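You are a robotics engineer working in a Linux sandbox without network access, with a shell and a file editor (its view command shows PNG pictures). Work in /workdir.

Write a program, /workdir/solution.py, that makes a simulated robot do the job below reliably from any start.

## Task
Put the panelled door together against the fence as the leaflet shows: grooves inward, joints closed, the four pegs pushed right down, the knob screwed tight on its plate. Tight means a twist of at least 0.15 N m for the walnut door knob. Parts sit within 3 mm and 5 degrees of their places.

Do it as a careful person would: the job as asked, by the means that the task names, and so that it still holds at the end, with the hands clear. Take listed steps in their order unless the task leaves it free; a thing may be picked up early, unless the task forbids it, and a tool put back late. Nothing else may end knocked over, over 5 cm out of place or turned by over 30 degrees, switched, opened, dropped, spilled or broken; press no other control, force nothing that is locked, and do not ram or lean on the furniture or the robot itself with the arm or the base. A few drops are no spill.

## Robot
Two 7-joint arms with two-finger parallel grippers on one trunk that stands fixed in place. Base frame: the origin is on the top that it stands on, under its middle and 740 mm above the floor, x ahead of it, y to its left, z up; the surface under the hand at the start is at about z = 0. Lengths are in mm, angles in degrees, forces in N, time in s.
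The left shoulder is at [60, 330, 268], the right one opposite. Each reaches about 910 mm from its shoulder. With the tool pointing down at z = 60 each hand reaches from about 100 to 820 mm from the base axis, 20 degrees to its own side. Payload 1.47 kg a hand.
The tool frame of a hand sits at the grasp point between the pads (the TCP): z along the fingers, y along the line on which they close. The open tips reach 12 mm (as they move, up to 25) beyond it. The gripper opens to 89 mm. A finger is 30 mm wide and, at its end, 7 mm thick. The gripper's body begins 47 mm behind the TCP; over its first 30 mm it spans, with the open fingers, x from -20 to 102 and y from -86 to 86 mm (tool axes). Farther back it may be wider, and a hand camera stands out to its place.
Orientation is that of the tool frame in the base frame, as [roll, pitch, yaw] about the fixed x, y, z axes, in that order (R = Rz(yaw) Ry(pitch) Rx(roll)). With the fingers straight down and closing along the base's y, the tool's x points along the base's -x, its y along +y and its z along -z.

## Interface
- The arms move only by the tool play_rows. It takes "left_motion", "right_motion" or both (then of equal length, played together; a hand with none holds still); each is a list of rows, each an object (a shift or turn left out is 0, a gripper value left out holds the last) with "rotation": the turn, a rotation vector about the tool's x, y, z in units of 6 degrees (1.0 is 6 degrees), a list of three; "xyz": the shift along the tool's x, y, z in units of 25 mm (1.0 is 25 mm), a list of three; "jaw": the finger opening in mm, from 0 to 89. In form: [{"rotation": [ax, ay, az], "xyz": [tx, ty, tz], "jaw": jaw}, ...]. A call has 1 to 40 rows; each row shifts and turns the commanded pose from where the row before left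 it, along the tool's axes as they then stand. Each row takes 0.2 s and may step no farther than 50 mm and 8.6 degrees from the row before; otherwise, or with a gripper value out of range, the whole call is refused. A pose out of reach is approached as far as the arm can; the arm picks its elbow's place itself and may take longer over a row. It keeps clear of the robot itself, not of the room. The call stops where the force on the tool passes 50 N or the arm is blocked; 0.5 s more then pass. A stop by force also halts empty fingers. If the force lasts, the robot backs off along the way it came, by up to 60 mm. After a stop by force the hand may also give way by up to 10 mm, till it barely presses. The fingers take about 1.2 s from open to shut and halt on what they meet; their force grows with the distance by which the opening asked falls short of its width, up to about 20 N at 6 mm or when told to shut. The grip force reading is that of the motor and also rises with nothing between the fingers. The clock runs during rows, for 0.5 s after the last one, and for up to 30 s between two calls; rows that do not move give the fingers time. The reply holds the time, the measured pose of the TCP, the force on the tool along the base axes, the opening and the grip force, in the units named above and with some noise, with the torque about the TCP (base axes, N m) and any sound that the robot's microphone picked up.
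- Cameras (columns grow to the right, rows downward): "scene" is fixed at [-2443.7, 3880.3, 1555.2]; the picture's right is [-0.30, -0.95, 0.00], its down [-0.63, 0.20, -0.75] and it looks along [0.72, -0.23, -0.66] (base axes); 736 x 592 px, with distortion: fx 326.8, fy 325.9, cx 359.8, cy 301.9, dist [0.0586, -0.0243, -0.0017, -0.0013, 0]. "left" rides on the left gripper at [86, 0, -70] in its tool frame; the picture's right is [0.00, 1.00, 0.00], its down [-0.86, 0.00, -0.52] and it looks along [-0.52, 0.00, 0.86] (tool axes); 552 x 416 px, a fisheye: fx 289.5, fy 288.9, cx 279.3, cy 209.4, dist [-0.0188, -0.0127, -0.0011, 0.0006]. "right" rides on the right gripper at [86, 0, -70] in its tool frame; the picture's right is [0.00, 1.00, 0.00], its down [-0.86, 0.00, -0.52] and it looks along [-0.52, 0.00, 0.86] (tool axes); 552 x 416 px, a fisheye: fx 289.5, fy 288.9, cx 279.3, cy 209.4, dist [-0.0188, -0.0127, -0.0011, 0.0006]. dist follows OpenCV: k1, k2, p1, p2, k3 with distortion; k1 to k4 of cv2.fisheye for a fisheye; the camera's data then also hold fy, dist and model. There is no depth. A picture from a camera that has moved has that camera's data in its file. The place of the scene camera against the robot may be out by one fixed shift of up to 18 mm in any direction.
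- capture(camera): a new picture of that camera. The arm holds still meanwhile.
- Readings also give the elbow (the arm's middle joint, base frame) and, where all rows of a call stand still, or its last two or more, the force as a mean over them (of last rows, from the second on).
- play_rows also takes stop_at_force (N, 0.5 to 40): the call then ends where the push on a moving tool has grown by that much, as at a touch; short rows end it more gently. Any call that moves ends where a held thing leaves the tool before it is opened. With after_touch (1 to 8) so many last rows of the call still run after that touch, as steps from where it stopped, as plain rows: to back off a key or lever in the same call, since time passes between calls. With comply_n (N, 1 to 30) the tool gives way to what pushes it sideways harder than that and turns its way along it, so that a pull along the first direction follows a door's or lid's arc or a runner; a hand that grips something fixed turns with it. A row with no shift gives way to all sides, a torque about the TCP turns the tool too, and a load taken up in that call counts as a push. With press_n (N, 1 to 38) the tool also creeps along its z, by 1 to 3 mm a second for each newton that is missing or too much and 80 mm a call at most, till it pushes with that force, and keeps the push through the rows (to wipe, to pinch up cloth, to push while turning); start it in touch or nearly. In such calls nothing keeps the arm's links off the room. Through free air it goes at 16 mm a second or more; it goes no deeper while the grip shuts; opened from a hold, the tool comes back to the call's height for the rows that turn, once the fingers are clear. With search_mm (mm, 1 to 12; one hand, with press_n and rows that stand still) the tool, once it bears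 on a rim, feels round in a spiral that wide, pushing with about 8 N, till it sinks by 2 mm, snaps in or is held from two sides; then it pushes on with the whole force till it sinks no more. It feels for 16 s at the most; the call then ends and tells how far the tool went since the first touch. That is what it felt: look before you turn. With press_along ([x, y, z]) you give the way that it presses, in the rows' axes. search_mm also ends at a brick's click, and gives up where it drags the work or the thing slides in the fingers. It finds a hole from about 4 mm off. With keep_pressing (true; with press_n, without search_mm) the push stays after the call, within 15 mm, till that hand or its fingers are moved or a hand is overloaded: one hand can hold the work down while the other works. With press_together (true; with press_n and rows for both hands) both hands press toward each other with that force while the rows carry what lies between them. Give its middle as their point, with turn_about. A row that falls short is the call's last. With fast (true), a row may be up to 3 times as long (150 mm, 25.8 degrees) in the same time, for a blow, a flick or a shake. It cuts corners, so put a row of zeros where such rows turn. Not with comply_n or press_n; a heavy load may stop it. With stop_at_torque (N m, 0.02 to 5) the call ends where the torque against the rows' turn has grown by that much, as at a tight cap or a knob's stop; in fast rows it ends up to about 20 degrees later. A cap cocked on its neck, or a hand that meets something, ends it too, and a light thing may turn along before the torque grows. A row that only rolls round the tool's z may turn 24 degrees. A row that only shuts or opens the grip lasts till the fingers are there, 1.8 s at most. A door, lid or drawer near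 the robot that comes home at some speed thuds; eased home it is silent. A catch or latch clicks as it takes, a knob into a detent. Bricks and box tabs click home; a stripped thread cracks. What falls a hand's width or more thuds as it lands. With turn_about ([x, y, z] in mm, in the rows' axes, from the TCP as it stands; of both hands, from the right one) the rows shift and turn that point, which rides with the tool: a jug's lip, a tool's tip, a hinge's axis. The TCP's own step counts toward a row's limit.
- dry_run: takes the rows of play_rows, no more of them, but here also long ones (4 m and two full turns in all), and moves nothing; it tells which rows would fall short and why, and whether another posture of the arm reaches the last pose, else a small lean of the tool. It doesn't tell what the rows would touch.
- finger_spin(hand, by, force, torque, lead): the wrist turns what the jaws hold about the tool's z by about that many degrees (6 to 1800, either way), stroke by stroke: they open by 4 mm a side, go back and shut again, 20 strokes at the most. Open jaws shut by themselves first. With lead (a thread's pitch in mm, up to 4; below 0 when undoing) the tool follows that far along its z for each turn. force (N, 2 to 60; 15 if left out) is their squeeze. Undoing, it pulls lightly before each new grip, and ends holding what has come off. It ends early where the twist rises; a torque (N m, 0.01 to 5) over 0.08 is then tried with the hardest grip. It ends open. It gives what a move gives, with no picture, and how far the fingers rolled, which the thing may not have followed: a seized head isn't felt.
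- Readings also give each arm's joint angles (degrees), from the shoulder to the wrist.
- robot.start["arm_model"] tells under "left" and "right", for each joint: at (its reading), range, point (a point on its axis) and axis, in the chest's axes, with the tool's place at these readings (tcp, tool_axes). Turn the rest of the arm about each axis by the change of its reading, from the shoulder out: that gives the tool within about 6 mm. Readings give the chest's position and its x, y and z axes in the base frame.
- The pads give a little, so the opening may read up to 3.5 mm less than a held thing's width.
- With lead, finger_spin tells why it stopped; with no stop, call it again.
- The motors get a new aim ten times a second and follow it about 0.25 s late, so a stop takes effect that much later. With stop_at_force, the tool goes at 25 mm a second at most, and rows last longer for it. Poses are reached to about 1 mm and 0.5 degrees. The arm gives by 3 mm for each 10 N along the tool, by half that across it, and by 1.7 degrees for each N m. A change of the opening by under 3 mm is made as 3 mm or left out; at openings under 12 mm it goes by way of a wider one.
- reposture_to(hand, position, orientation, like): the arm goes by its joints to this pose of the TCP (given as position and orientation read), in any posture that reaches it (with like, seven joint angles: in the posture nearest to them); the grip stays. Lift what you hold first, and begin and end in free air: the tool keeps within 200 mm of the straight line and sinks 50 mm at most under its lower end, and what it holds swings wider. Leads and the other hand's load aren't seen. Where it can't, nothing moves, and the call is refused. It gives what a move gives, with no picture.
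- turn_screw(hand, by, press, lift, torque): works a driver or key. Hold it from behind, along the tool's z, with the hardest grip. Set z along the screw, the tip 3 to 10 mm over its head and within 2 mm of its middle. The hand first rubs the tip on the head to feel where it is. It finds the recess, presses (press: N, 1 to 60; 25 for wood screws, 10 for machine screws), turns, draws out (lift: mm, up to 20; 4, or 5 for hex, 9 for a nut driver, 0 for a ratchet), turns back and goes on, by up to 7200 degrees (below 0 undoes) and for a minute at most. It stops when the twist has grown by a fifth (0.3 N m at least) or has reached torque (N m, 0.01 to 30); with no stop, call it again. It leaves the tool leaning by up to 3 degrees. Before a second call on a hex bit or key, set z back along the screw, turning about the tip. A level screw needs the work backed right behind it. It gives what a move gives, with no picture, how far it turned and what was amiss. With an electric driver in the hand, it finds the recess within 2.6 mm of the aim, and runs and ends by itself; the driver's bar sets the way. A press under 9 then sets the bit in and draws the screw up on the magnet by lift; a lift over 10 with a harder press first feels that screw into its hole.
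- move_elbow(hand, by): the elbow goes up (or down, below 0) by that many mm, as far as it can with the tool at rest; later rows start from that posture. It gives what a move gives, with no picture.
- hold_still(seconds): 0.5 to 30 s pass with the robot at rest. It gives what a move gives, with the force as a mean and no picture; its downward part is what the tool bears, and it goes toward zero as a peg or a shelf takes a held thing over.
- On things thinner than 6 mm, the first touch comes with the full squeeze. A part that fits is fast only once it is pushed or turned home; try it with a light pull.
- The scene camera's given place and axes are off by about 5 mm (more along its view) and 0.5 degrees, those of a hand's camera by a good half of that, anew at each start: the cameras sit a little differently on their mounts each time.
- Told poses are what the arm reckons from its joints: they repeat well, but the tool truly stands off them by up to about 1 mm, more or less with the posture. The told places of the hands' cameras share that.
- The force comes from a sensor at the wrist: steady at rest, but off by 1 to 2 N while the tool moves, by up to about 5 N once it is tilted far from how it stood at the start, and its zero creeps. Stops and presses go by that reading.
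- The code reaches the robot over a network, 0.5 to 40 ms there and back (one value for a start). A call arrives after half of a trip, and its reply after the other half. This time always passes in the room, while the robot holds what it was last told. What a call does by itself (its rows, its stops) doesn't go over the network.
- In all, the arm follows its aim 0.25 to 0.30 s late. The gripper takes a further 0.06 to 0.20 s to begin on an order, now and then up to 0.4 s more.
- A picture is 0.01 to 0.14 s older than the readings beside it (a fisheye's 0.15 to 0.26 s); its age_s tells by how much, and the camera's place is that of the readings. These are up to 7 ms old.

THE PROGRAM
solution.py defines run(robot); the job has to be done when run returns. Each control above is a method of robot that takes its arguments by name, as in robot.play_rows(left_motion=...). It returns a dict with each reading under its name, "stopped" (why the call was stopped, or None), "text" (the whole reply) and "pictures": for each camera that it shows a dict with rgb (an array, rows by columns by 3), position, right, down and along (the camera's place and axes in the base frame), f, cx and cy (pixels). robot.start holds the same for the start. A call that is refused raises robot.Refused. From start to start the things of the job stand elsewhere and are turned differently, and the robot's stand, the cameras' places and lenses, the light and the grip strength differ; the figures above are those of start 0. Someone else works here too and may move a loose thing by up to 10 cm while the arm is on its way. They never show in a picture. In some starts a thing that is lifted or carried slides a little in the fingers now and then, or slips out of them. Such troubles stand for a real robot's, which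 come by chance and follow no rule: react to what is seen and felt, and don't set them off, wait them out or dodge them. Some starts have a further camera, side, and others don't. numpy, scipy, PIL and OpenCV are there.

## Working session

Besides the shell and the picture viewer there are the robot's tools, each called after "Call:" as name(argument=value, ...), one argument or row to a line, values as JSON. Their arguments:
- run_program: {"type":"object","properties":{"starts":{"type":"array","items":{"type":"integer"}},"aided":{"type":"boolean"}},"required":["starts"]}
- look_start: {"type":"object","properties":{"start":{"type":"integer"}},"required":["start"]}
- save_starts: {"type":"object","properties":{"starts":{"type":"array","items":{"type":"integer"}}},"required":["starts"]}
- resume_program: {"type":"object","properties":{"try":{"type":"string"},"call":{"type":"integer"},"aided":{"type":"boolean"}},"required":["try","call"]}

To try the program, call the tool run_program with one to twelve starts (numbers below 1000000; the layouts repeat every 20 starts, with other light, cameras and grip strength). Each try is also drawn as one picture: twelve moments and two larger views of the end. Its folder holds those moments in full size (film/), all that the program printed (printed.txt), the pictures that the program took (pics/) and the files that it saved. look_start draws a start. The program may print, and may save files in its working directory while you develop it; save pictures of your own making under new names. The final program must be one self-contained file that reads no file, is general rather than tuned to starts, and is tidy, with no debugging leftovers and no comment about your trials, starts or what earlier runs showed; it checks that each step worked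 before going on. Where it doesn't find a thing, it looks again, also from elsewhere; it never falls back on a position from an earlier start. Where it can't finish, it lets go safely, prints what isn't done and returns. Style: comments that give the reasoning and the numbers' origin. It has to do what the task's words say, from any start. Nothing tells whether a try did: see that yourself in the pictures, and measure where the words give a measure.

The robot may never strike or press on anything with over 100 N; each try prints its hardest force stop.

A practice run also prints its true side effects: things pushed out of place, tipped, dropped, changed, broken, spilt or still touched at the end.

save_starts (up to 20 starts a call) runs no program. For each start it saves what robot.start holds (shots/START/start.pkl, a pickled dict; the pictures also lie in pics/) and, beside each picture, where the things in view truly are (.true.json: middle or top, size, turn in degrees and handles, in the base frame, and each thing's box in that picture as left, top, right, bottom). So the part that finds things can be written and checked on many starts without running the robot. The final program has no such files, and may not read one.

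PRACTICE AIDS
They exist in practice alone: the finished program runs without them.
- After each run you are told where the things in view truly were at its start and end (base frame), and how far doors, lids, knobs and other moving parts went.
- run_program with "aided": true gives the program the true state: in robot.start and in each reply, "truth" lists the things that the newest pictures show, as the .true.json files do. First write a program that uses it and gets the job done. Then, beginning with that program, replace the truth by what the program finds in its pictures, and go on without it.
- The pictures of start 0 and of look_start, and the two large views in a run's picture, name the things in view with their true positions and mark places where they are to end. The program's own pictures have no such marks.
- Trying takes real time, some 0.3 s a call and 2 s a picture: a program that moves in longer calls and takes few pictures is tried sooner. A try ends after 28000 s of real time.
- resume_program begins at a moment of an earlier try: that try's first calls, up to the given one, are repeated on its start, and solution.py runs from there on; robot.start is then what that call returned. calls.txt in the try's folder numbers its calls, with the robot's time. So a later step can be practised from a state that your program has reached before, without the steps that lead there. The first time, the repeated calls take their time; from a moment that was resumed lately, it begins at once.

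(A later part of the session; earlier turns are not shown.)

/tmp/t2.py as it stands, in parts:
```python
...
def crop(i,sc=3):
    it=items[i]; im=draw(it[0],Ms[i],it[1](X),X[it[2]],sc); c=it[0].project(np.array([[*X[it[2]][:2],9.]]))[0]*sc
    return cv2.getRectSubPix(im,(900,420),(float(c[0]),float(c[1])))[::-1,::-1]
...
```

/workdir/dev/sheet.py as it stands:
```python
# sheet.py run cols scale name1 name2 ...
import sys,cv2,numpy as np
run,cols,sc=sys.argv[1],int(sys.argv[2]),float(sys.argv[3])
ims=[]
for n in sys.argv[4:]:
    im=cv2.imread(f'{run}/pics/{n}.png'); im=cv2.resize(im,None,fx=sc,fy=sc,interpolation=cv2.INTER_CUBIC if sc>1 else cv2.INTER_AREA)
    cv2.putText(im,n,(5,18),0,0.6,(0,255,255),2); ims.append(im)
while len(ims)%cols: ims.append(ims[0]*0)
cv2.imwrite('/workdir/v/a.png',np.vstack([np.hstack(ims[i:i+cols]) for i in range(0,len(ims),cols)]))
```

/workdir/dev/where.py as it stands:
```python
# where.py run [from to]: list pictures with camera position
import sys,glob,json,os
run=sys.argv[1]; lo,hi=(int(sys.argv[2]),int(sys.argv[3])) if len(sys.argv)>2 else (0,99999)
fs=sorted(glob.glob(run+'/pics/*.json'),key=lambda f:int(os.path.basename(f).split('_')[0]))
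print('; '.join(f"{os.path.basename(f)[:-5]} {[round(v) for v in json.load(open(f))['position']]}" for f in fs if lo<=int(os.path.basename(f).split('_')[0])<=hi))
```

View /workdir/v/a.png

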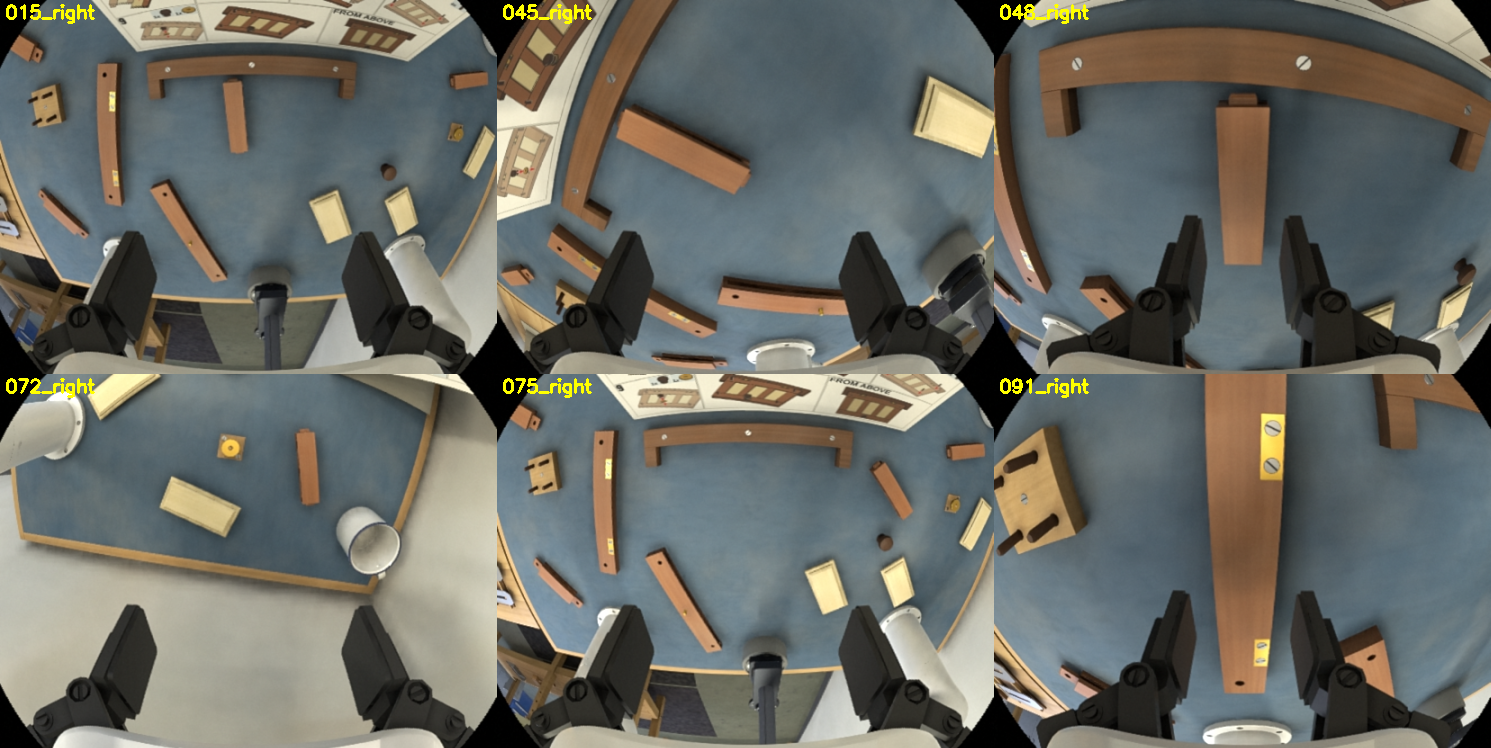

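Call:
run_program(
  starts=[130,131,132,133,134,135,136,137,138,139],
)

```text
start 130: the program ran to its end; ended at 1062 s after 494 calls; force stops 0; side effects: none; picture: runs/046_start130/film.png
truly, at the start (base frame, mm): hinge stile middle [426.0, 130.0, 9.0], turned -2.0 degrees; knob stile middle [375.0, 190.0, 14.0], turned -1.0 degrees; end rail middle [300.0, 35.0, 9.0], turned -19.0 degrees; narrow rail middle [416.0, -200.0, 9.0], turned 89.0 degrees; end rail middle [180.0, 217.0, 9.0], turned -76.0 degrees; narrow rail middle [368.0, -84.0, 9.0], turned -163.0 degrees; maple panel middle [305.0, -258.0, 9.0], turned -149.0 degrees; maple panel middle [321.0, -376.0, 9.0], turned -8.0 degrees; maple panel middle [198.0, -552.0, 9.0], turned -28.0 degrees; walnut peg middle [458.0, 287.0, 23.0], turned -90.0 degrees; walnut peg middle [502.0, 287.0, 23.0], turned -90.0 degrees; walnut peg middle [458.0, 243.0, 23.0], turned -90.0 degrees; walnut peg middle [502.0, 243.0, 23.0], turned -90.0 degrees; brass knob plate middle [425.0, -510.0, 12.0], turned -90.0 degrees; walnut door knob middle [439.0, -361.0, 14.0], turned -1.0 degrees; door leaflet middle [641.0, -153.0, 133.0], turned -88.0 degrees
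truly, at the end (base frame, mm): hinge stile middle [472.0, -110.0, 9.0], turned 90.0 degrees; knob stile middle [328.0, -110.0, 14.0], turned -90.0 degrees; end rail middle [400.0, 3.0, 9.0], turned 180.0 degrees; narrow rail middle [400.0, -146.0, 9.0], turned 0.0 degrees; end rail middle [400.0, -223.0, 9.0], turned 0.0 degrees; narrow rail middle [400.0, -74.0, 9.0], turned 0.0 degrees; maple panel middle [401.0, -38.0, 9.0], turned -180.0 degrees; maple panel middle [401.0, -110.0, 9.0], turned 0.0 degrees; maple panel middle [400.0, -181.0, 9.0], turned 0.0 degrees; walnut peg middle [468.0, 3.0, 19.0], turned -106.0 degrees; walnut peg middle [332.0, 4.0, 19.0], turned -75.0 degrees; walnut peg middle [469.0, -223.0, 19.0], turned -135.0 degrees; walnut peg middle [332.0, -222.0, 19.0], turned -73.0 degrees; brass knob plate middle [326.0, -110.0, 20.0], turned -90.0 degrees; walnut door knob middle [325.0, -110.0, 36.0], turned -153.0 degrees; door leaflet middle [641.0, -153.0, 133.0], turned -88.0 degrees
Looking again: something is in the way of the narrow rail.
The door is together.

start 131: the program ran to its end; ended at 1001 s after 453 calls; force stops 0; side effects: none; picture: runs/046_start131/film.png
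truly, at the start (base frame, mm): hinge stile middle [157.0, 80.0, 9.0], turned -100.0 degrees; knob stile middle [481.0, 178.0, 14.0], turned -9.0 degrees; end rail middle [253.0, 395.0, 9.0], turned -173.0 degrees; narrow rail middle [380.0, -249.0, 9.0], turned -5.0 degrees; end rail middle [615.0, 312.0, 9.0], turned 50.0 degrees; narrow rail middle [371.0, -75.0, 9.0], turned 62.0 degrees; maple panel middle [222.0, -246.0, 9.0], turned -35.0 degrees; maple panel middle [239.0, -408.0, 9.0], turned 13.0 degrees; maple panel middle [247.0, -535.0, 9.0], turned -5.0 degrees; walnut peg middle [458.0, 287.0, 23.0], turned -90.0 degrees; walnut peg middle [502.0, 287.0, 23.0], turned -90.0 degrees; walnut peg middle [458.0, 243.0, 23.0], turned -90.0 degrees; walnut peg middle [502.0, 243.0, 23.0], turned -90.0 degrees; brass knob plate middle [425.0, -510.0, 12.0], turned -90.0 degrees; walnut door knob middle [525.0, -447.0, 14.0], turned -22.0 degrees; door leaflet middle [632.0, -116.0, 133.0], turned -89.0 degrees
truly, at the end (base frame, mm): hinge stile middle [472.0, -111.0, 9.0], turned 90.0 degrees; knob stile middle [328.0, -111.0, 14.0], turned -90.0 degrees; end rail middle [400.0, -223.0, 9.0], turned 0.0 degrees; narrow rail middle [400.0, -75.0, 9.0], turned 0.0 degrees; end rail middle [400.0, 2.0, 9.0], turned -180.0 degrees; narrow rail middle [400.0, -146.0, 9.0], turned 0.0 degrees; maple panel middle [400.0, -39.0, 9.0], turned 0.0 degrees; maple panel middle [401.0, -183.0, 9.0], turned 0.0 degrees; maple panel middle [401.0, -110.0, 9.0], turned 0.0 degrees; walnut peg middle [468.0, 2.0, 19.0], turned -119.0 degrees; walnut peg middle [332.0, 2.0, 19.0], turned -75.0 degrees; walnut peg middle [468.0, -224.0, 19.0], turned -130.0 degrees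; walnut peg middle [333.0, -223.0, 19.0], turned -74.0 degrees; brass knob plate middle [326.0, -111.0, 20.0], turned -91.0 degrees; walnut door knob middle [325.0, -111.0, 36.0], turned 169.0 degrees; door leaflet middle [632.0, -116.0, 133.0], turned -89.0 degrees
The door is together.

start 132: the program ran to its end; ended at 1035 s after 469 calls; force stops 0; side effects: none; picture: runs/046_start132/film.png
truly, at the start (base frame, mm): hinge stile middle [273.0, -167.0, 9.0], turned -156.0 degrees; knob stile middle [268.0, -4.0, 14.0], turned -15.0 degrees; end rail middle [641.0, 131.0, 9.0], turned -64.0 degrees; narrow rail middle [293.0, -356.0, 9.0], turned -38.0 degrees; end rail middle [349.0, 314.0, 9.0], turned -16.0 degrees; narrow rail middle [559.0, -536.0, 9.0], turned 29.0 degrees; maple panel middle [182.0, -361.0, 9.0], turned 100.0 degrees; maple panel middle [176.0, -531.0, 9.0], turned -16.0 degrees; maple panel middle [284.0, -638.0, 9.0], turned 12.0 degrees; walnut peg middle [458.0, 187.0, 23.0], turned -90.0 degrees; walnut peg middle [502.0, 187.0, 23.0], turned -90.0 degrees; walnut peg middle [458.0, 143.0, 23.0], turned -90.0 degrees; walnut peg middle [502.0, 143.0, 23.0], turned -90.0 degrees; brass knob plate middle [425.0, -610.0, 12.0], turned -90.0 degrees; walnut door knob middle [490.0, -442.0, 14.0], turned -76.0 degrees; door leaflet middle [635.0, -202.0, 133.0], turned -90.0 degrees
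truly, at the end (base frame, mm): hinge stile middle [472.0, -211.0, 9.0], turned 90.0 degrees; knob stile middle [328.0, -211.0, 14.0], turned -90.0 degrees; end rail middle [400.0, -98.0, 9.0], turned -180.0 degrees; narrow rail middle [400.0, -174.0, 9.0], turned 0.0 degrees; end rail middle [400.0, -324.0, 9.0], turned 0.0 degrees; narrow rail middle [400.0, -245.0, 9.0], turned 0.0 degrees; maple panel middle [400.0, -280.0, 9.0], turned 180.0 degrees; maple panel middle [400.0, -138.0, 9.0], turned 0.0 degrees; maple panel middle [400.0, -209.0, 9.0], turned 0.0 degrees; walnut peg middle [468.0, -323.0, 19.0], turned -75.0 degrees; walnut peg middle [332.0, -324.0, 19.0], turned -75.0 degrees; walnut peg middle [468.0, -98.0, 19.0], turned -105.0 degrees; walnut peg middle [332.0, -98.0, 19.0], turned -105.0 degrees; brass knob plate middle [326.0, -211.0, 20.0], turned -90.0 degrees; walnut door knob middle [325.0, -211.0, 36.0], turned 147.0 degrees; narrow plane iron middle [350.0, 550.0, 17.0], turned -90.0 degrees
The door is together.

start 133: the program ran to its end; ended at 1048 s after 472 calls; force stops 0; side effects: none; picture: runs/046_start133/film.png
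truly, at the start (base frame, mm): hinge stile middle [295.0, -41.0, 9.0], turned -18.0 degrees; knob stile middle [592.0, 392.0, 14.0], turned 168.0 degrees; end rail middle [278.0, 111.0, 9.0], turned 162.0 degrees; narrow rail middle [582.0, -397.0, 9.0], turned 98.0 degrees; end rail middle [323.0, 365.0, 9.0], turned -25.0 degrees; narrow rail middle [402.0, -240.0, 9.0], turned 102.0 degrees; maple panel middle [278.0, -183.0, 9.0], turned -68.0 degrees; maple panel middle [192.0, -362.0, 9.0], turned 65.0 degrees; maple panel middle [197.0, -512.0, 9.0], turned -140.0 degrees; walnut peg middle [458.0, 287.0, 23.0], turned -90.0 degrees; walnut peg middle [502.0, 287.0, 23.0], turned -90.0 degrees; walnut peg middle [458.0, 243.0, 23.0], turned -90.0 degrees; walnut peg middle [502.0, 243.0, 23.0], turned -90.0 degrees; brass knob plate middle [425.0, -510.0, 12.0], turned -90.0 degrees; walnut door knob middle [456.0, -454.0, 14.0], turned -170.0 degrees; door leaflet middle [635.0, -69.0, 133.0], turned -91.0 degrees
truly, at the end (base frame, mm): hinge stile middle [472.0, -110.0, 9.0], turned 90.0 degrees; knob stile middle [328.0, -110.0, 14.0], turned -90.0 degrees; end rail middle [400.0, 3.0, 9.0], turned -180.0 degrees; narrow rail middle [400.0, -144.0, 9.0], turned -180.0 degrees; end rail middle [400.0, -223.0, 9.0], turned 0.0 degrees; narrow rail middle [400.0, -73.0, 9.0], turned 0.0 degrees; maple panel middle [400.0, -38.0, 9.0], turned 0.0 degrees; maple panel middle [400.0, -180.0, 9.0], turned -180.0 degrees; maple panel middle [400.0, -109.0, 9.0], turned -180.0 degrees; walnut peg middle [468.0, 3.0, 19.0], turned -120.0 degrees; walnut peg middle [332.0, 3.0, 19.0], turned -105.0 degrees; walnut peg middle [468.0, -222.0, 19.0], turned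 -90.0 degrees; walnut peg middle [332.0, -223.0, 19.0], turned -105.0 degrees; brass knob plate middle [326.0, -110.0, 20.0], turned -90.0 degrees; walnut door knob middle [325.0, -110.0, 36.0], turned 27.0 degrees; door leaflet middle [635.0, -69.0, 133.0], turned -91.0 degrees
Looking again: the knob stile is not in the fingers.
The door is together.

start 134: the program ran to its end; ended at 987 s after 445 calls; force stops 0; side effects: none; picture: runs/046_start134/film.png
truly, at the start (base frame, mm): hinge stile middle [406.0, 0.0, 9.0], turned -1.0 degrees; knob stile middle [425.0, 62.0, 14.0], turned 3.0 degrees; end rail middle [287.0, -108.0, 9.0], turned -45.0 degrees; narrow rail middle [433.0, -112.0, 9.0], turned -96.0 degrees; end rail middle [317.0, 229.0, 9.0], turned -12.0 degrees; narrow rail middle [344.0, -304.0, 9.0], turned -149.0 degrees; maple panel middle [223.0, -280.0, 9.0], turned 88.0 degrees; maple panel middle [174.0, -442.0, 9.0], turned -28.0 degrees; maple panel middle [300.0, -578.0, 9.0], turned 113.0 degrees; walnut peg middle [458.0, 187.0, 23.0], turned -90.0 degrees; walnut peg middle [502.0, 187.0, 23.0], turned -90.0 degrees; walnut peg middle [458.0, 143.0, 23.0], turned -90.0 degrees; walnut peg middle [502.0, 143.0, 23.0], turned -90.0 degrees; brass knob plate middle [425.0, -610.0, 12.0], turned -90.0 degrees; walnut door knob middle [426.0, -410.0, 14.0], turned -42.0 degrees; door leaflet middle [634.0, -257.0, 133.0], turned -88.0 degrees
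truly, at the end (base frame, mm): hinge stile middle [472.0, -210.0, 9.0], turned 90.0 degrees; knob stile middle [328.0, -211.0, 14.0], turned -90.0 degrees; end rail middle [400.0, -97.0, 9.0], turned 180.0 degrees; narrow rail middle [400.0, -246.0, 9.0], turned 180.0 degrees; end rail middle [400.0, -323.0, 9.0], turned 0.0 degrees; narrow rail middle [400.0, -174.0, 9.0], turned 180.0 degrees; maple panel middle [400.0, -139.0, 9.0], turned 180.0 degrees; maple panel middle [400.0, -281.0, 9.0], turned 0.0 degrees; maple panel middle [400.0, -210.0, 9.0], turned 180.0 degrees; walnut peg middle [469.0, -323.0, 19.0], turned -105.0 degrees; walnut peg middle [332.0, -324.0, 19.0], turned -75.0 degrees; walnut peg middle [468.0, -97.0, 19.0], turned -75.0 degrees; walnut peg middle [332.0, -98.0, 19.0], turned -75.0 degrees; brass knob plate middle [325.0, -211.0, 20.0], turned -90.0 degrees; walnut door knob middle [325.0, -211.0, 36.0], turned 123.0 degrees; narrow plane iron middle [350.0, 550.0, 17.0], turned -90.0 degrees
The door is together.

start 135: the program ran to its end; ended at 1123 s after 503 calls; force stops 0; side effects: none; picture: runs/046_start135/film.png
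truly, at the start (base frame, mm): hinge stile middle [198.0, -29.0, 9.0], turned -2.0 degrees; knob stile middle [242.0, 164.0, 14.0], turned -11.0 degrees; end rail middle [310.0, 289.0, 9.0], turned -33.0 degrees; narrow rail middle [357.0, -170.0, 9.0], turned 146.0 degrees; end rail middle [580.0, 219.0, 9.0], turned -159.0 degrees; narrow rail middle [389.0, -339.0, 9.0], turned -89.0 degrees; maple panel middle [158.0, -155.0, 9.0], turned 76.0 degrees; maple panel middle [200.0, -312.0, 9.0], turned 115.0 degrees; maple panel middle [249.0, -424.0, 9.0], turned -3.0 degrees; walnut peg middle [408.0, 337.0, 23.0], turned -90.0 degrees; walnut peg middle [452.0, 337.0, 23.0], turned -90.0 degrees; walnut peg middle [408.0, 293.0, 23.0], turned -90.0 degrees; walnut peg middle [452.0, 293.0, 23.0], turned -90.0 degrees; brass knob plate middle [375.0, -460.0, 12.0], turned -90.0 degrees; walnut door knob middle [297.0, -331.0, 14.0], turned 38.0 degrees; door leaflet middle [595.0, -58.0, 133.0], turned -90.0 degrees
truly, at the end (base frame, mm): hinge stile middle [422.0, -60.0, 9.0], turned 90.0 degrees; knob stile middle [278.0, -60.0, 14.0], turned -90.0 degrees; end rail middle [350.0, 53.0, 9.0], turned 180.0 degrees; narrow rail middle [350.0, -23.0, 9.0], turned -180.0 degrees; end rail middle [350.0, -172.0, 9.0], turned 0.0 degrees; narrow rail middle [350.0, -94.0, 9.0], turned 0.0 degrees; maple panel middle [350.0, 12.0, 9.0], turned -180.0 degrees; maple panel middle [350.0, -130.0, 9.0], turned -180.0 degrees; maple panel middle [350.0, -59.0, 9.0], turned 0.0 degrees; walnut peg middle [418.0, 54.0, 19.0], turned -105.0 degrees; walnut peg middle [282.0, -173.0, 19.0], turned -104.0 degrees; walnut peg middle [418.0, -173.0, 19.0], turned -165.0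 degrees; walnut peg middle [282.0, 53.0, 19.0], turned -135.0 degrees; brass knob plate middle [276.0, -60.0, 20.0], turned -60.0 degrees; walnut door knob middle [275.0, -60.0, 36.0], turned -155.0 degrees; door leaflet middle [595.0, -58.0, 133.0], turned -90.0 degrees
Looking again: the peg has slipped out.
The door is together.

start 136: the program ran to its end; ended at 982 s after 436 calls; force stops 0; side effects: none; picture: runs/046_start136/film.png
truly, at the start (base frame, mm): hinge stile middle [337.0, 20.0, 9.0], turned 8.0 degrees; knob stile middle [256.0, 255.0, 14.0], turned -171.0 degrees; end rail middle [640.0, 113.0, 9.0], turned 35.0 degrees; narrow rail middle [415.0, -423.0, 9.0], turned 165.0 degrees; end rail middle [375.0, -136.0, 9.0], turned -15.0 degrees; narrow rail middle [376.0, -269.0, 9.0], turned 64.0 degrees; maple panel middle [202.0, -303.0, 9.0], turned 175.0 degrees; maple panel middle [261.0, -456.0, 9.0], turned 21.0 degrees; maple panel middle [309.0, -633.0, 9.0], turned -119.0 degrees; walnut peg middle [458.0, 187.0, 23.0], turned -90.0 degrees; walnut peg middle [502.0, 187.0, 23.0], turned -90.0 degrees; walnut peg middle [458.0, 143.0, 23.0], turned -90.0 degrees; walnut peg middle [502.0, 143.0, 23.0], turned -90.0 degrees; brass knob plate middle [425.0, -610.0, 12.0], turned -90.0 degrees; walnut door knob middle [511.0, -421.0, 14.0], turned 165.0 degrees; door leaflet middle [641.0, -216.0, 133.0], turned -90.0 degrees
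truly, at the end (base frame, mm): hinge stile middle [472.0, -210.0, 9.0], turned 90.0 degrees; knob stile middle [328.0, -210.0, 14.0], turned -90.0 degrees; end rail middle [400.0, -97.0, 9.0], turned -180.0 degrees; narrow rail middle [400.0, -174.0, 9.0], turned -180.0 degrees; end rail middle [400.0, -323.0, 9.0], turned 0.0 degrees; narrow rail middle [400.0, -246.0, 9.0], turned 0.0 degrees; maple panel middle [400.0, -138.0, 9.0], turned -180.0 degrees; maple panel middle [400.0, -210.0, 9.0], turned 0.0 degrees; maple panel middle [400.0, -282.0, 9.0], turned 0.0 degrees; walnut peg middle [468.0, -323.0, 19.0], turned -105.0 degrees; walnut peg middle [332.0, -323.0, 19.0], turned -105.0 degrees; walnut peg middle [468.0, -97.0, 19.0], turned -75.0 degrees; walnut peg middle [332.0, -98.0, 19.0], turned -75.0 degrees; brass knob plate middle [326.0, -210.0, 20.0], turned -90.0 degrees; walnut door knob middle [325.0, -210.0, 36.0], turned -4.0 degrees; door leaflet middle [641.0, -216.0, 133.0], turned -90.0 degrees
The door is together.

start 137: the program ran to its end; ended at 1426 s after 671 calls; force stops 0; side effects: none; picture: runs/046_start137/film.png
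truly, at the start (base frame, mm): hinge stile middle [234.0, -12.0, 9.0], turned 4.0 degrees; knob stile middle [406.0, 75.0, 14.0], turned 1.0 degrees; end rail middle [257.0, -214.0, 9.0], turned 35.0 degrees; narrow rail middle [218.0, -96.0, 9.0], turned 169.0 degrees; end rail middle [268.0, 268.0, 9.0], turned -28.0 degrees; narrow rail middle [372.0, -716.0, 9.0], turned 153.0 degrees; maple panel middle [253.0, -333.0, 9.0], turned 15.0 degrees; maple panel middle [212.0, -476.0, 9.0], turned -164.0 degrees; maple panel middle [97.0, -648.0, 9.0], turned 32.0 degrees; walnut peg middle [358.0, 187.0, 23.0], turned -90.0 degrees; walnut peg middle [402.0, 187.0, 23.0], turned -90.0 degrees; walnut peg middle [358.0, 143.0, 23.0], turned -90.0 degrees; walnut peg middle [402.0, 143.0, 23.0], turned -90.0 degrees; brass knob plate middle [325.0, -610.0, 12.0], turned -90.0 degrees; walnut door knob middle [322.0, -485.0, 14.0], turned 33.0 degrees; door leaflet middle [537.0, -241.0, 133.0], turned -90.0 degrees
truly, at the end (base frame, mm): hinge stile middle [372.0, -210.0, 9.0], turned 90.0 degrees; knob stile middle [228.0, -211.0, 14.0], turned -90.0 degrees; end rail middle [300.0, -98.0, 9.0], turned -180.0 degrees; narrow rail middle [300.0, -174.0, 9.0], turned 0.0 degrees; end rail middle [300.0, -324.0, 9.0], turned 0.0 degrees; narrow rail middle [300.0, -245.0, 9.0], turned -180.0 degrees; maple panel middle [300.0, -138.0, 9.0], turned -180.0 degrees; maple panel middle [300.0, -281.0, 9.0], turned 180.0 degrees; maple panel middle [300.0, -210.0, 9.0], turned 0.0 degrees; walnut peg middle [368.0, -323.0, 19.0], turned -89.0 degrees; walnut peg middle [232.0, -98.0, 19.0], turned -75.0 degrees; walnut peg middle [232.0, -324.0, 19.0], turned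 105.0 degrees; walnut peg middle [368.0, -98.0, 19.0], turned -75.0 degrees; brass knob plate middle [225.0, -212.0, 20.0], turned -90.0 degrees; walnut door knob middle [225.0, -211.0, 36.0], turned -154.0 degrees; door leaflet middle [537.0, -241.0, 133.0], turned -90.0 degrees
Looking again: the peg has slipped out.
The door is together.

start 138: the program ran to its end; ended at 1090 s after 485 calls; force stops 0; side effects: none; picture: runs/046_start138/film.png
truly, at the start (base frame, mm): hinge stile middle [137.0, -161.0, 9.0], turned -157.0 degrees; knob stile middle [183.0, 95.0, 14.0], turned 69.0 degrees; end rail middle [351.0, -10.0, 9.0], turned 78.0 degrees; narrow rail middle [366.0, -196.0, 9.0], turned -87.0 degrees; end rail middle [227.0, 299.0, 9.0], turned -179.0 degrees; narrow rail middle [475.0, -331.0, 9.0], turned 176.0 degrees; maple panel middle [246.0, -292.0, 9.0], turned -2.0 degrees; maple panel middle [255.0, -370.0, 9.0], turned 0.0 degrees; maple panel middle [258.0, -479.0, 9.0], turned -161.0 degrees; walnut peg middle [408.0, 337.0, 23.0], turned -90.0 degrees; walnut peg middle [452.0, 337.0, 23.0], turned -90.0 degrees; walnut peg middle [408.0, 293.0, 23.0], turned -90.0 degrees; walnut peg middle [452.0, 293.0, 23.0], turned -90.0 degrees; brass knob plate middle [375.0, -460.0, 12.0], turned -90.0 degrees; walnut door knob middle [418.0, -390.0, 14.0], turned 155.0 degrees; door leaflet middle [578.0, -38.0, 133.0], turned -88.0 degrees
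truly, at the end (base frame, mm): hinge stile middle [422.0, -60.0, 9.0], turned 90.0 degrees; knob stile middle [278.0, -61.0, 14.0], turned -90.0 degrees; end rail middle [350.0, 53.0, 9.0], turned -180.0 degrees; narrow rail middle [350.0, -25.0, 9.0], turned -180.0 degrees; end rail middle [350.0, -173.0, 9.0], turned 0.0 degrees; narrow rail middle [350.0, -96.0, 9.0], turned -180.0 degrees; maple panel middle [350.0, 11.0, 9.0], turned 1.0 degrees; maple panel middle [350.0, -61.0, 9.0], turned 0.0 degrees; maple panel middle [350.0, -132.0, 9.0], turned -180.0 degrees; walnut peg middle [418.0, 53.0, 19.0], turned -135.0 degrees; walnut peg middle [282.0, -174.0, 19.0], turned -105.0 degrees; walnut peg middle [418.0, -173.0, 19.0], turned -165.0 degrees; walnut peg middle [282.0, 52.0, 19.0], turned -75.0 degrees; brass knob plate middle [276.0, -61.0, 20.0], turned -60.0 degrees; walnut door knob middle [275.0, -61.0, 36.0], turned -24.0 degrees; door leaflet middle [578.0, -38.0, 133.0], turned -88.0 degrees
Looking again: the move was stopped: the arm falls short.
The door is together.

start 139: the program ran to its end; ended at 994 s after 517 calls; force stops 0; side effects: none; picture: runs/046_start139/film.png
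truly, at the start (base frame, mm): hinge stile middle [368.0, 61.0, 9.0], turned 5.0 degrees; knob stile middle [353.0, 164.0, 14.0], turned 2.0 degrees; end rail middle [335.0, 241.0, 9.0], turned -15.0 degrees; narrow rail middle [400.0, -116.0, 9.0], turned 38.0 degrees; end rail middle [403.0, 387.0, 9.0], turned 77.0 degrees; narrow rail middle [546.0, -444.0, 9.0], turned 60.0 degrees; maple panel middle [202.0, -248.0, 9.0], turned -104.0 degrees; maple panel middle [318.0, -449.0, 9.0], turned 38.0 degrees; maple panel middle [368.0, -624.0, 9.0], turned -175.0 degrees; walnut peg middle [458.0, 287.0, 23.0], turned -90.0 degrees; walnut peg middle [502.0, 287.0, 23.0], turned -90.0 degrees; walnut peg middle [458.0, 243.0, 23.0], turned -90.0 degrees; walnut peg middle [502.0, 243.0, 23.0], turned -90.0 degrees; brass knob plate middle [425.0, -510.0, 12.0], turned -90.0 degrees; walnut door knob middle [437.0, -418.0, 14.0], turned 75.0 degrees; door leaflet middle [631.0, -149.0, 133.0], turned -94.0 degrees
truly, at the end (base frame, mm): hinge stile middle [472.0, -110.0, 9.0], turned 90.0 degrees; knob stile middle [328.0, -111.0, 14.0], turned -90.0 degrees; end rail middle [400.0, 2.0, 9.0], turned -179.0 degrees; narrow rail middle [400.0, -74.0, 9.0], turned 0.0 degrees; end rail middle [400.0, -224.0, 9.0], turned 0.0 degrees; narrow rail middle [400.0, -145.0, 9.0], turned -180.0 degrees; maple panel middle [401.0, -39.0, 9.0], turned 0.0 degrees; maple panel middle [401.0, -110.0, 9.0], turned 0.0 degrees; maple panel middle [401.0, -182.0, 9.0], turned -179.0 degrees; walnut peg middle [468.0, 3.0, 19.0], turned -121.0 degrees; walnut peg middle [331.0, 2.0, 19.0], turned -91.0 degrees; brass knob plate middle [426.0, -519.0, 16.0], turned -143.0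 degrees; walnut door knob middle [437.0, -418.0, 14.0], turned 75.0 degrees; door leaflet middle [631.0, -149.0, 133.0], turned -94.0 degrees
Looking again: the panel has slipped out.
Looking again: the panel has slipped out.
Looking again: the plate is not in the fingers.
Stopped: cannot find: plate. Not done: plate, knob.
```

```bash
cd /workdir; python3 dev/where.py runs/046_start139 560 999; tail -75 runs/046_start139/calls.txt | head -32 | tr '\n' ';'; ls runs/046_start139/pics/*.png | wc -l
```

```text
561_right [475, -105, 390]; 563_right [406, -357, 389]; 566_left [475, 184, 390]; 568_left [468, 98, 389]
443 865.4 s play_rows;444 866.6 s play_rows;445 868.0 s play_rows;446 870.0 s play_rows;447 874.2 s play_rows;448 875.6 s play_rows;449 878.1 s play_rows;450 880.9 s play_rows;451 882.3 s move_elbow;452 884.3 s play_rows;453 886.2 s play_rows;454 890.1 s play_rows;455 890.1 s capture;456 891.8 s play_rows;457 894.3 s play_rows;458 895.9 s play_rows;459 898.2 s play_rows;460 899.6 s play_rows;461 901.6 s play_rows;462 904.0 s play_rows;463 906.2 s play_rows;464 906.2 s capture;465 908.0 s play_rows;466 909.7 s play_rows;467 909.8 s capture;468 913.0 s play_rows;469 913.0 s capture;470 915.2 s play_rows;471 917.0 s play_rows;472 917.0 s capture;473 920.0 s play_rows;474 920.0 s capture;106
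```

```bash
cd /workdir && python3 dev/where.py runs/046_start139 480 560; ls runs/046_start139/pics/*.png | sed 's/.*\///' | tail -26 | tr '\n' ' '
```

```text
482_left [575, 200, 148]; 489_left [405, -268, 156]; 504_right [518, -508, 144]; 514_right [487, -171, 390]; 517_right [525, -537, 390]; 519_right [454, -464, 390]; 522_right [525, -111, 390]; 524_right [386, -336, 389]; 527_left [525, 180, 389]; 529_left [440, 148, 390]; 532_right [416, -165, 389]; 535_right [465, -534, 389]; 538_right [454, -416, 390]; 542_right [456, -107, 389]; 544_right [312, -277, 389]; 547_left [454, 184, 390]; 549_left [364, 223, 390]; 552_right [436, -165, 389]; 556_right [466, -534, 389]; 558_right [436, -514, 389]
466_left.png 472_left.png 482_left.png 489_left.png 504_right.png 514_right.png 517_right.png 519_right.png 522_right.png 524_right.png 527_left.png 529_left.png 532_right.png 535_right.png 538_right.png 542_right.png 544_right.png 547_left.png 549_left.png 552_right.png 556_right.png 558_right.png 561_right.png 563_right.png 566_left.png 568_left.png 
```

```bash
cd /workdir && python3 dev/sheet.py runs/046_start139 3 0.95 504_right 517_right 519_right 535_right 538_right 558_right
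```

```text
(no output)
```

View /workdir/v/a.png

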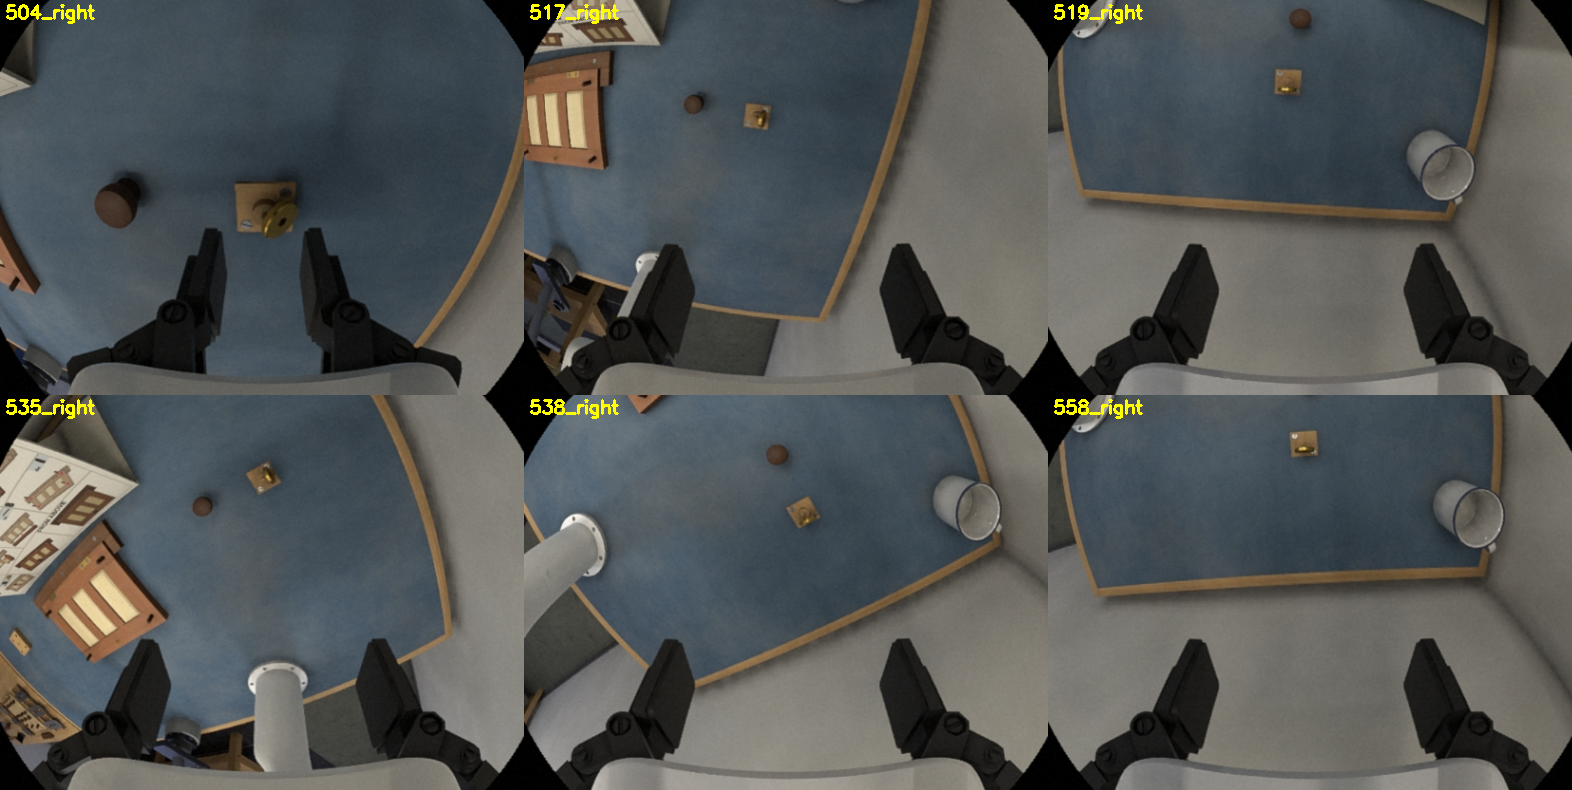

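```bash
cd /workdir && cat > v/crop.py <<'EOF'
# crop.py run x y z half_mm : crops of all pictures that show the point
import sys,glob,json,os,cv2,numpy as np
run=sys.argv[1]; P=np.array([float(a) for a in sys.argv[2:5]]); half=float(sys.argv[5]); lo,hi=(int(sys.argv[6]),int(sys.argv[7])) if len(sys.argv)>6 else (0,9999)
fs=sorted(glob.glob(run+'/pics/*.json'),key=lambda f:int(os.path.basename(f).split('_')[0])); ims=[]
for f in fs:
    d=json.load(open(f)); n=os.path.basename(f)[:-5]
    if 'scene' in n or 'side' in n or not lo<=int(n.split('_')[0])<=hi: continue
    A=np.array([d[k] for k in('right','down','along')]); x,y,z=A@(P-d['position']); r=np.hypot(x,y); a=np.arctan2(r,z); D=np.linalg.norm([x,y,z])
    a*=np.polyval([*d['dist'][::-1],1],a*a); u,v=d['cx']+d['f']*x/r*a,d['cy']+d['f']*y/r*a
    if a>.95 or not(5<u<547 and 5<v<370): continue
    im=cv2.imread(f[:-5]+'.png'); s=90/(half/D*d['f'])
    c=cv2.warpAffine(im,np.array([[s,0,90-s*u],[0,s,90-s*v]]),(180,180),flags=cv2.INTER_CUBIC); cv2.putText(c,n,(3,14),0,.5,(0,255,255),1); ims.append(c)
while len(ims)%8: ims.append(ims[0]*0)
cv2.imwrite('/workdir/v/a.png',np.vstack([np.hstack(ims[i:i+8]) for i in range(0,len(ims),8)]))
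EOF
python3 v/crop.py runs/046_start139 425 -510 10 40 0 530; python3 dev/where.py runs/046_start139 0 480
```

```text
000_left [329, 203, 338]; 000_scene [-81, -10, 775]; 000_side [-2370, -493, 1166]; 000_right [290, -110, 372]; 007_right [486, -171, 389]; 010_right [525, -532, 390]; 013_right [452, -460, 390]; 016_right [526, -106, 390]; 019_right [384, -331, 390]; 022_left [525, 183, 390]; 025_left [440, 154, 390]; 028_left [428, 350, 200]; 030_left [528, 252, 200]; 033_left [400, 190, 201]; 040_right [310, -60, 200]; 042_right [451, -62, 200]; 045_right [402, -194, 199]; 048_right [468, -63, 145]; 057_right [486, -320, 143]; 061_right [455, 68, 144]; 071_right [434, -24, 143]; 073_right [507, -112, 164]; 097_right [506, -112, 164]; 112_right [506, -112, 165]; 115_right [298, 106, 142]; 118_right [252, 263, 144]; 128_right [452, 2, 143]; 130_right [477, 1, 164]; 140_right [505, 2, 164]; 152_left [185, -315, 144]; 166_right [486, -171, 389]; 170_right [526, -536, 390]; 172_right [454, -465, 390]; 176_right [526, -112, 390]; 178_right [384, -336, 389]; 182_left [525, 179, 390]; 184_left [439, 150, 390]; 188_left [360, -209, 142]; 196_left [472, -66, 140]; 198_left [496, -66, 165]; 217_right [507, -40, 164]; 219_right [488, -318, 145]; 227_right [473, -104, 144]; 229_right [497, -104, 165]; 243_right [506, -76, 164]; 249_right [507, -74, 164]; 253_right [386, -396, 142]; 262_right [473, -140, 139]; 264_right [498, -141, 164]; 278_right [506, -110, 164]; 281_right [504, -519, 144]; 290_right [472, -175, 143]; 293_right [497, -176, 164]; 306_right [506, -145, 164]; 309_right [455, -616, 141]; 319_right [486, -170, 389]; 322_right [526, -535, 389]; 324_right [454, -464, 389]; 328_right [527, -111, 389]; 330_right [386, -336, 389]; 333_left [524, 179, 390]; 335_left [439, 149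, 390]; 339_right [455, -568, 141]; 349_right [472, -212, 140]; 351_right [498, -212, 164]; 364_right [506, -182, 165]; 370_right [507, -183, 165]; 373_right [255, 379, 144]; 380_left [383, 303, 145]; 389_left [279, -245, 144]; 391_left [476, -246, 165]; 402_left [505, -222, 165]; 407_left [436, 168, 144]; 415_left [281, -197, 143]; 418_left [391, -111, 165]; 431_left [439, -111, 165]; 433_left [499, 169, 148]; 440_left [468, -309, 156]; 450_left [530, 244, 149]; 455_left [509, -72, 157]; 466_left [575, 245, 148]; 472_left [406, -41, 157]
```

View /workdir/v/a.png

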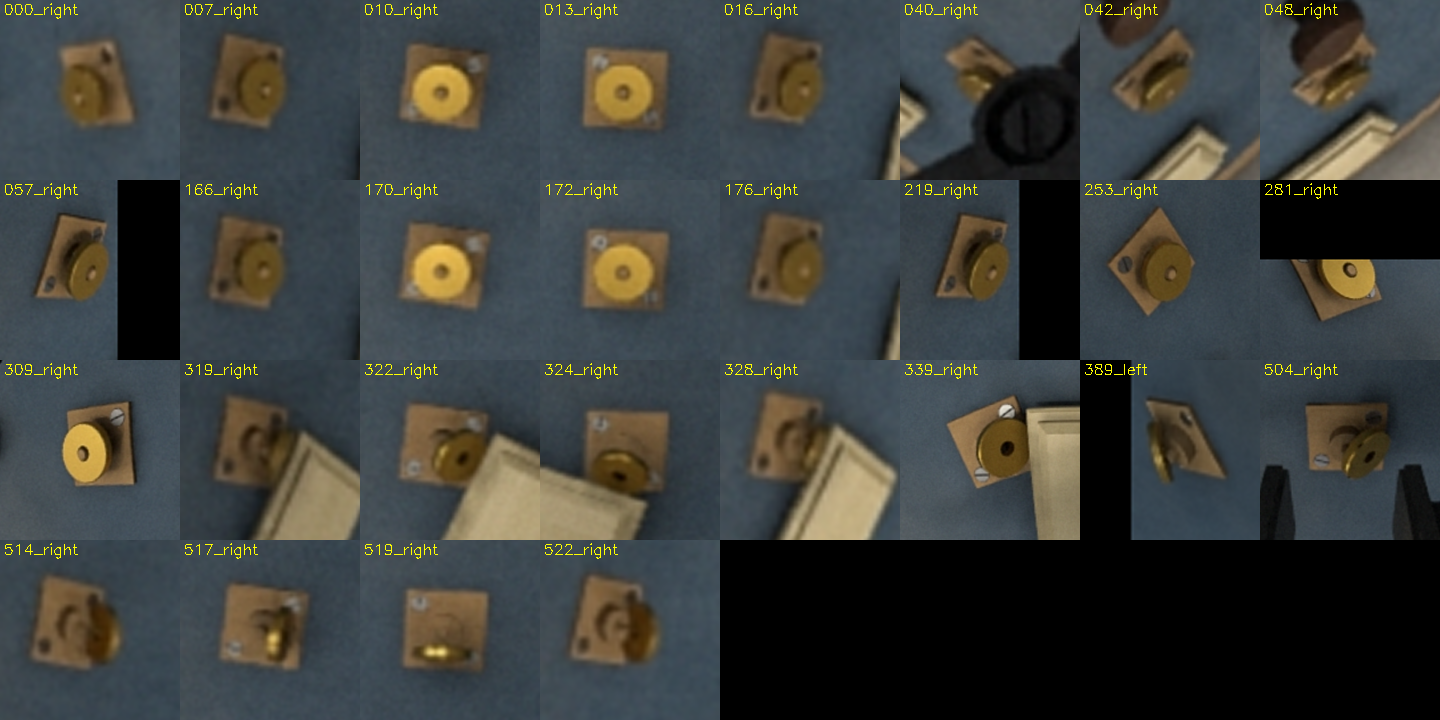

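```bash
cd /workdir && cat > solution.py <<'EOF'
def run(robot):
    s=robot.start
    print({k:s[k] for k in s if k.startswith('right_') and 'joint' not in k}, s.get('stopped'))
    for cam in ('right','scene'):
        r=robot.capture(camera=cam)
    print([(t['name'],t.get('centre'),t.get('yaw'),t.get('tilt')) for t in r['truth'] if 'narrow' in t['name']])
    print([t for t in r['truth'] if 'narrow' in t['name']][:2])
EOF
```

```text
(no output)
```

Call:
resume_program(
  try="045_start120",
  call=42,
  aided=true,
)

```text
start 120: the program ran to its end; ended at 105 s after 2 calls; force stops 0; side effects: door mid1 is still touched; picture: runs/047_start120/film.png
truly, at the start (base frame, mm): hinge stile middle [349.0, 282.0, 9.0], turned -10.0 degrees; knob stile middle [137.0, 156.0, 14.0], turned -160.0 degrees; end rail middle [183.0, 472.0, 9.0], turned -140.0 degrees; narrow rail middle [490.0, -368.0, 9.0], turned 108.0 degrees; end rail middle [575.0, 480.0, 9.0], turned 53.0 degrees; narrow rail middle [376.0, 63.0, 9.0], turned 4.0 degrees; maple panel middle [184.0, -112.0, 9.0], turned 27.0 degrees; maple panel middle [192.0, -272.0, 9.0], turned -144.0 degrees; maple panel middle [341.0, -458.0, 9.0], turned -18.0 degrees; walnut peg middle [408.0, 437.0, 23.0], turned -90.0 degrees; walnut peg middle [452.0, 437.0, 23.0], turned -90.0 degrees; walnut peg middle [408.0, 393.0, 23.0], turned -90.0 degrees; walnut peg middle [452.0, 393.0, 23.0], turned -90.0 degrees; brass knob plate middle [375.0, -360.0, 12.0], turned -90.0 degrees; walnut door knob middle [288.0, -202.0, 14.0], turned -89.0 degrees; door leaflet middle [583.0, 0.0, 133.0], turned -90.0 degrees
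truly, at the end (base frame, mm): hinge stile middle [349.0, 282.0, 9.0], turned -10.0 degrees; knob stile middle [137.0, 156.0, 14.0], turned -160.0 degrees; end rail middle [183.0, 472.0, 9.0], turned -140.0 degrees; narrow rail middle [490.0, -368.0, 9.0], turned 108.0 degrees; end rail middle [575.0, 480.0, 9.0], turned 53.0 degrees; narrow rail middle [381.0, -170.0, 9.0], turned 0.0 degrees; maple panel middle [184.0, -112.0, 9.0], turned 27.0 degrees; maple panel middle [192.0, -272.0, 9.0], turned -144.0 degrees; maple panel middle [341.0, -458.0, 9.0], turned -18.0 degrees; walnut peg middle [408.0, 437.0, 23.0], turned -90.0 degrees; walnut peg middle [452.0, 437.0, 23.0], turned -90.0 degrees; walnut peg middle [408.0, 393.0, 23.0], turned -90.0 degrees; walnut peg middle [452.0, 393.0, 23.0], turned -90.0 degrees; brass knob plate middle [375.0, -360.0, 12.0], turned -90.0 degrees; walnut door knob middle [288.0, -202.0, 14.0], turned -89.0 degrees; door leaflet middle [583.0, 0.0, 133.0], turned -90.0 degrees
{'right_position': [379.8, -169.8, 38.5], 'right_orientation': [-179.9, 0.0, -0.1], 'right_force': [-0.8, -0.2, 1.7], 'right_torque': [-0.03, 0.02, 0.01], 'right_opening': 25.9, 'right_finger_force': 23.7, 'right_elbow': [114.8, -301.0, 559.1]} stopped in row 7 (right hand): the force on the tool changed by as much as was asked; the commanded pose now lies on the row's line, as far along as the tool got
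[('narrow rail', [490.0, -368.0, 9.0], 108.0, 0), ('narrow rail', [381.0, -170.0, 9.0], 0.0, 0)]
[{'name': 'narrow rail', 'centre': [490.0, -368.0, 9.0], 'size': [118.0, 26.0, 18.0], 'yaw': 108.0, 'tilt': 0, 'foot_top_z': [0.0, 18.0]}, {'name': 'narrow rail', 'centre': [381.0, -170.0, 9.0], 'size': [118.0, 26.0, 18.0], 'yaw': 0.0, 'tilt': 0, 'foot_top_z': [0.0, 18.0]}]
```

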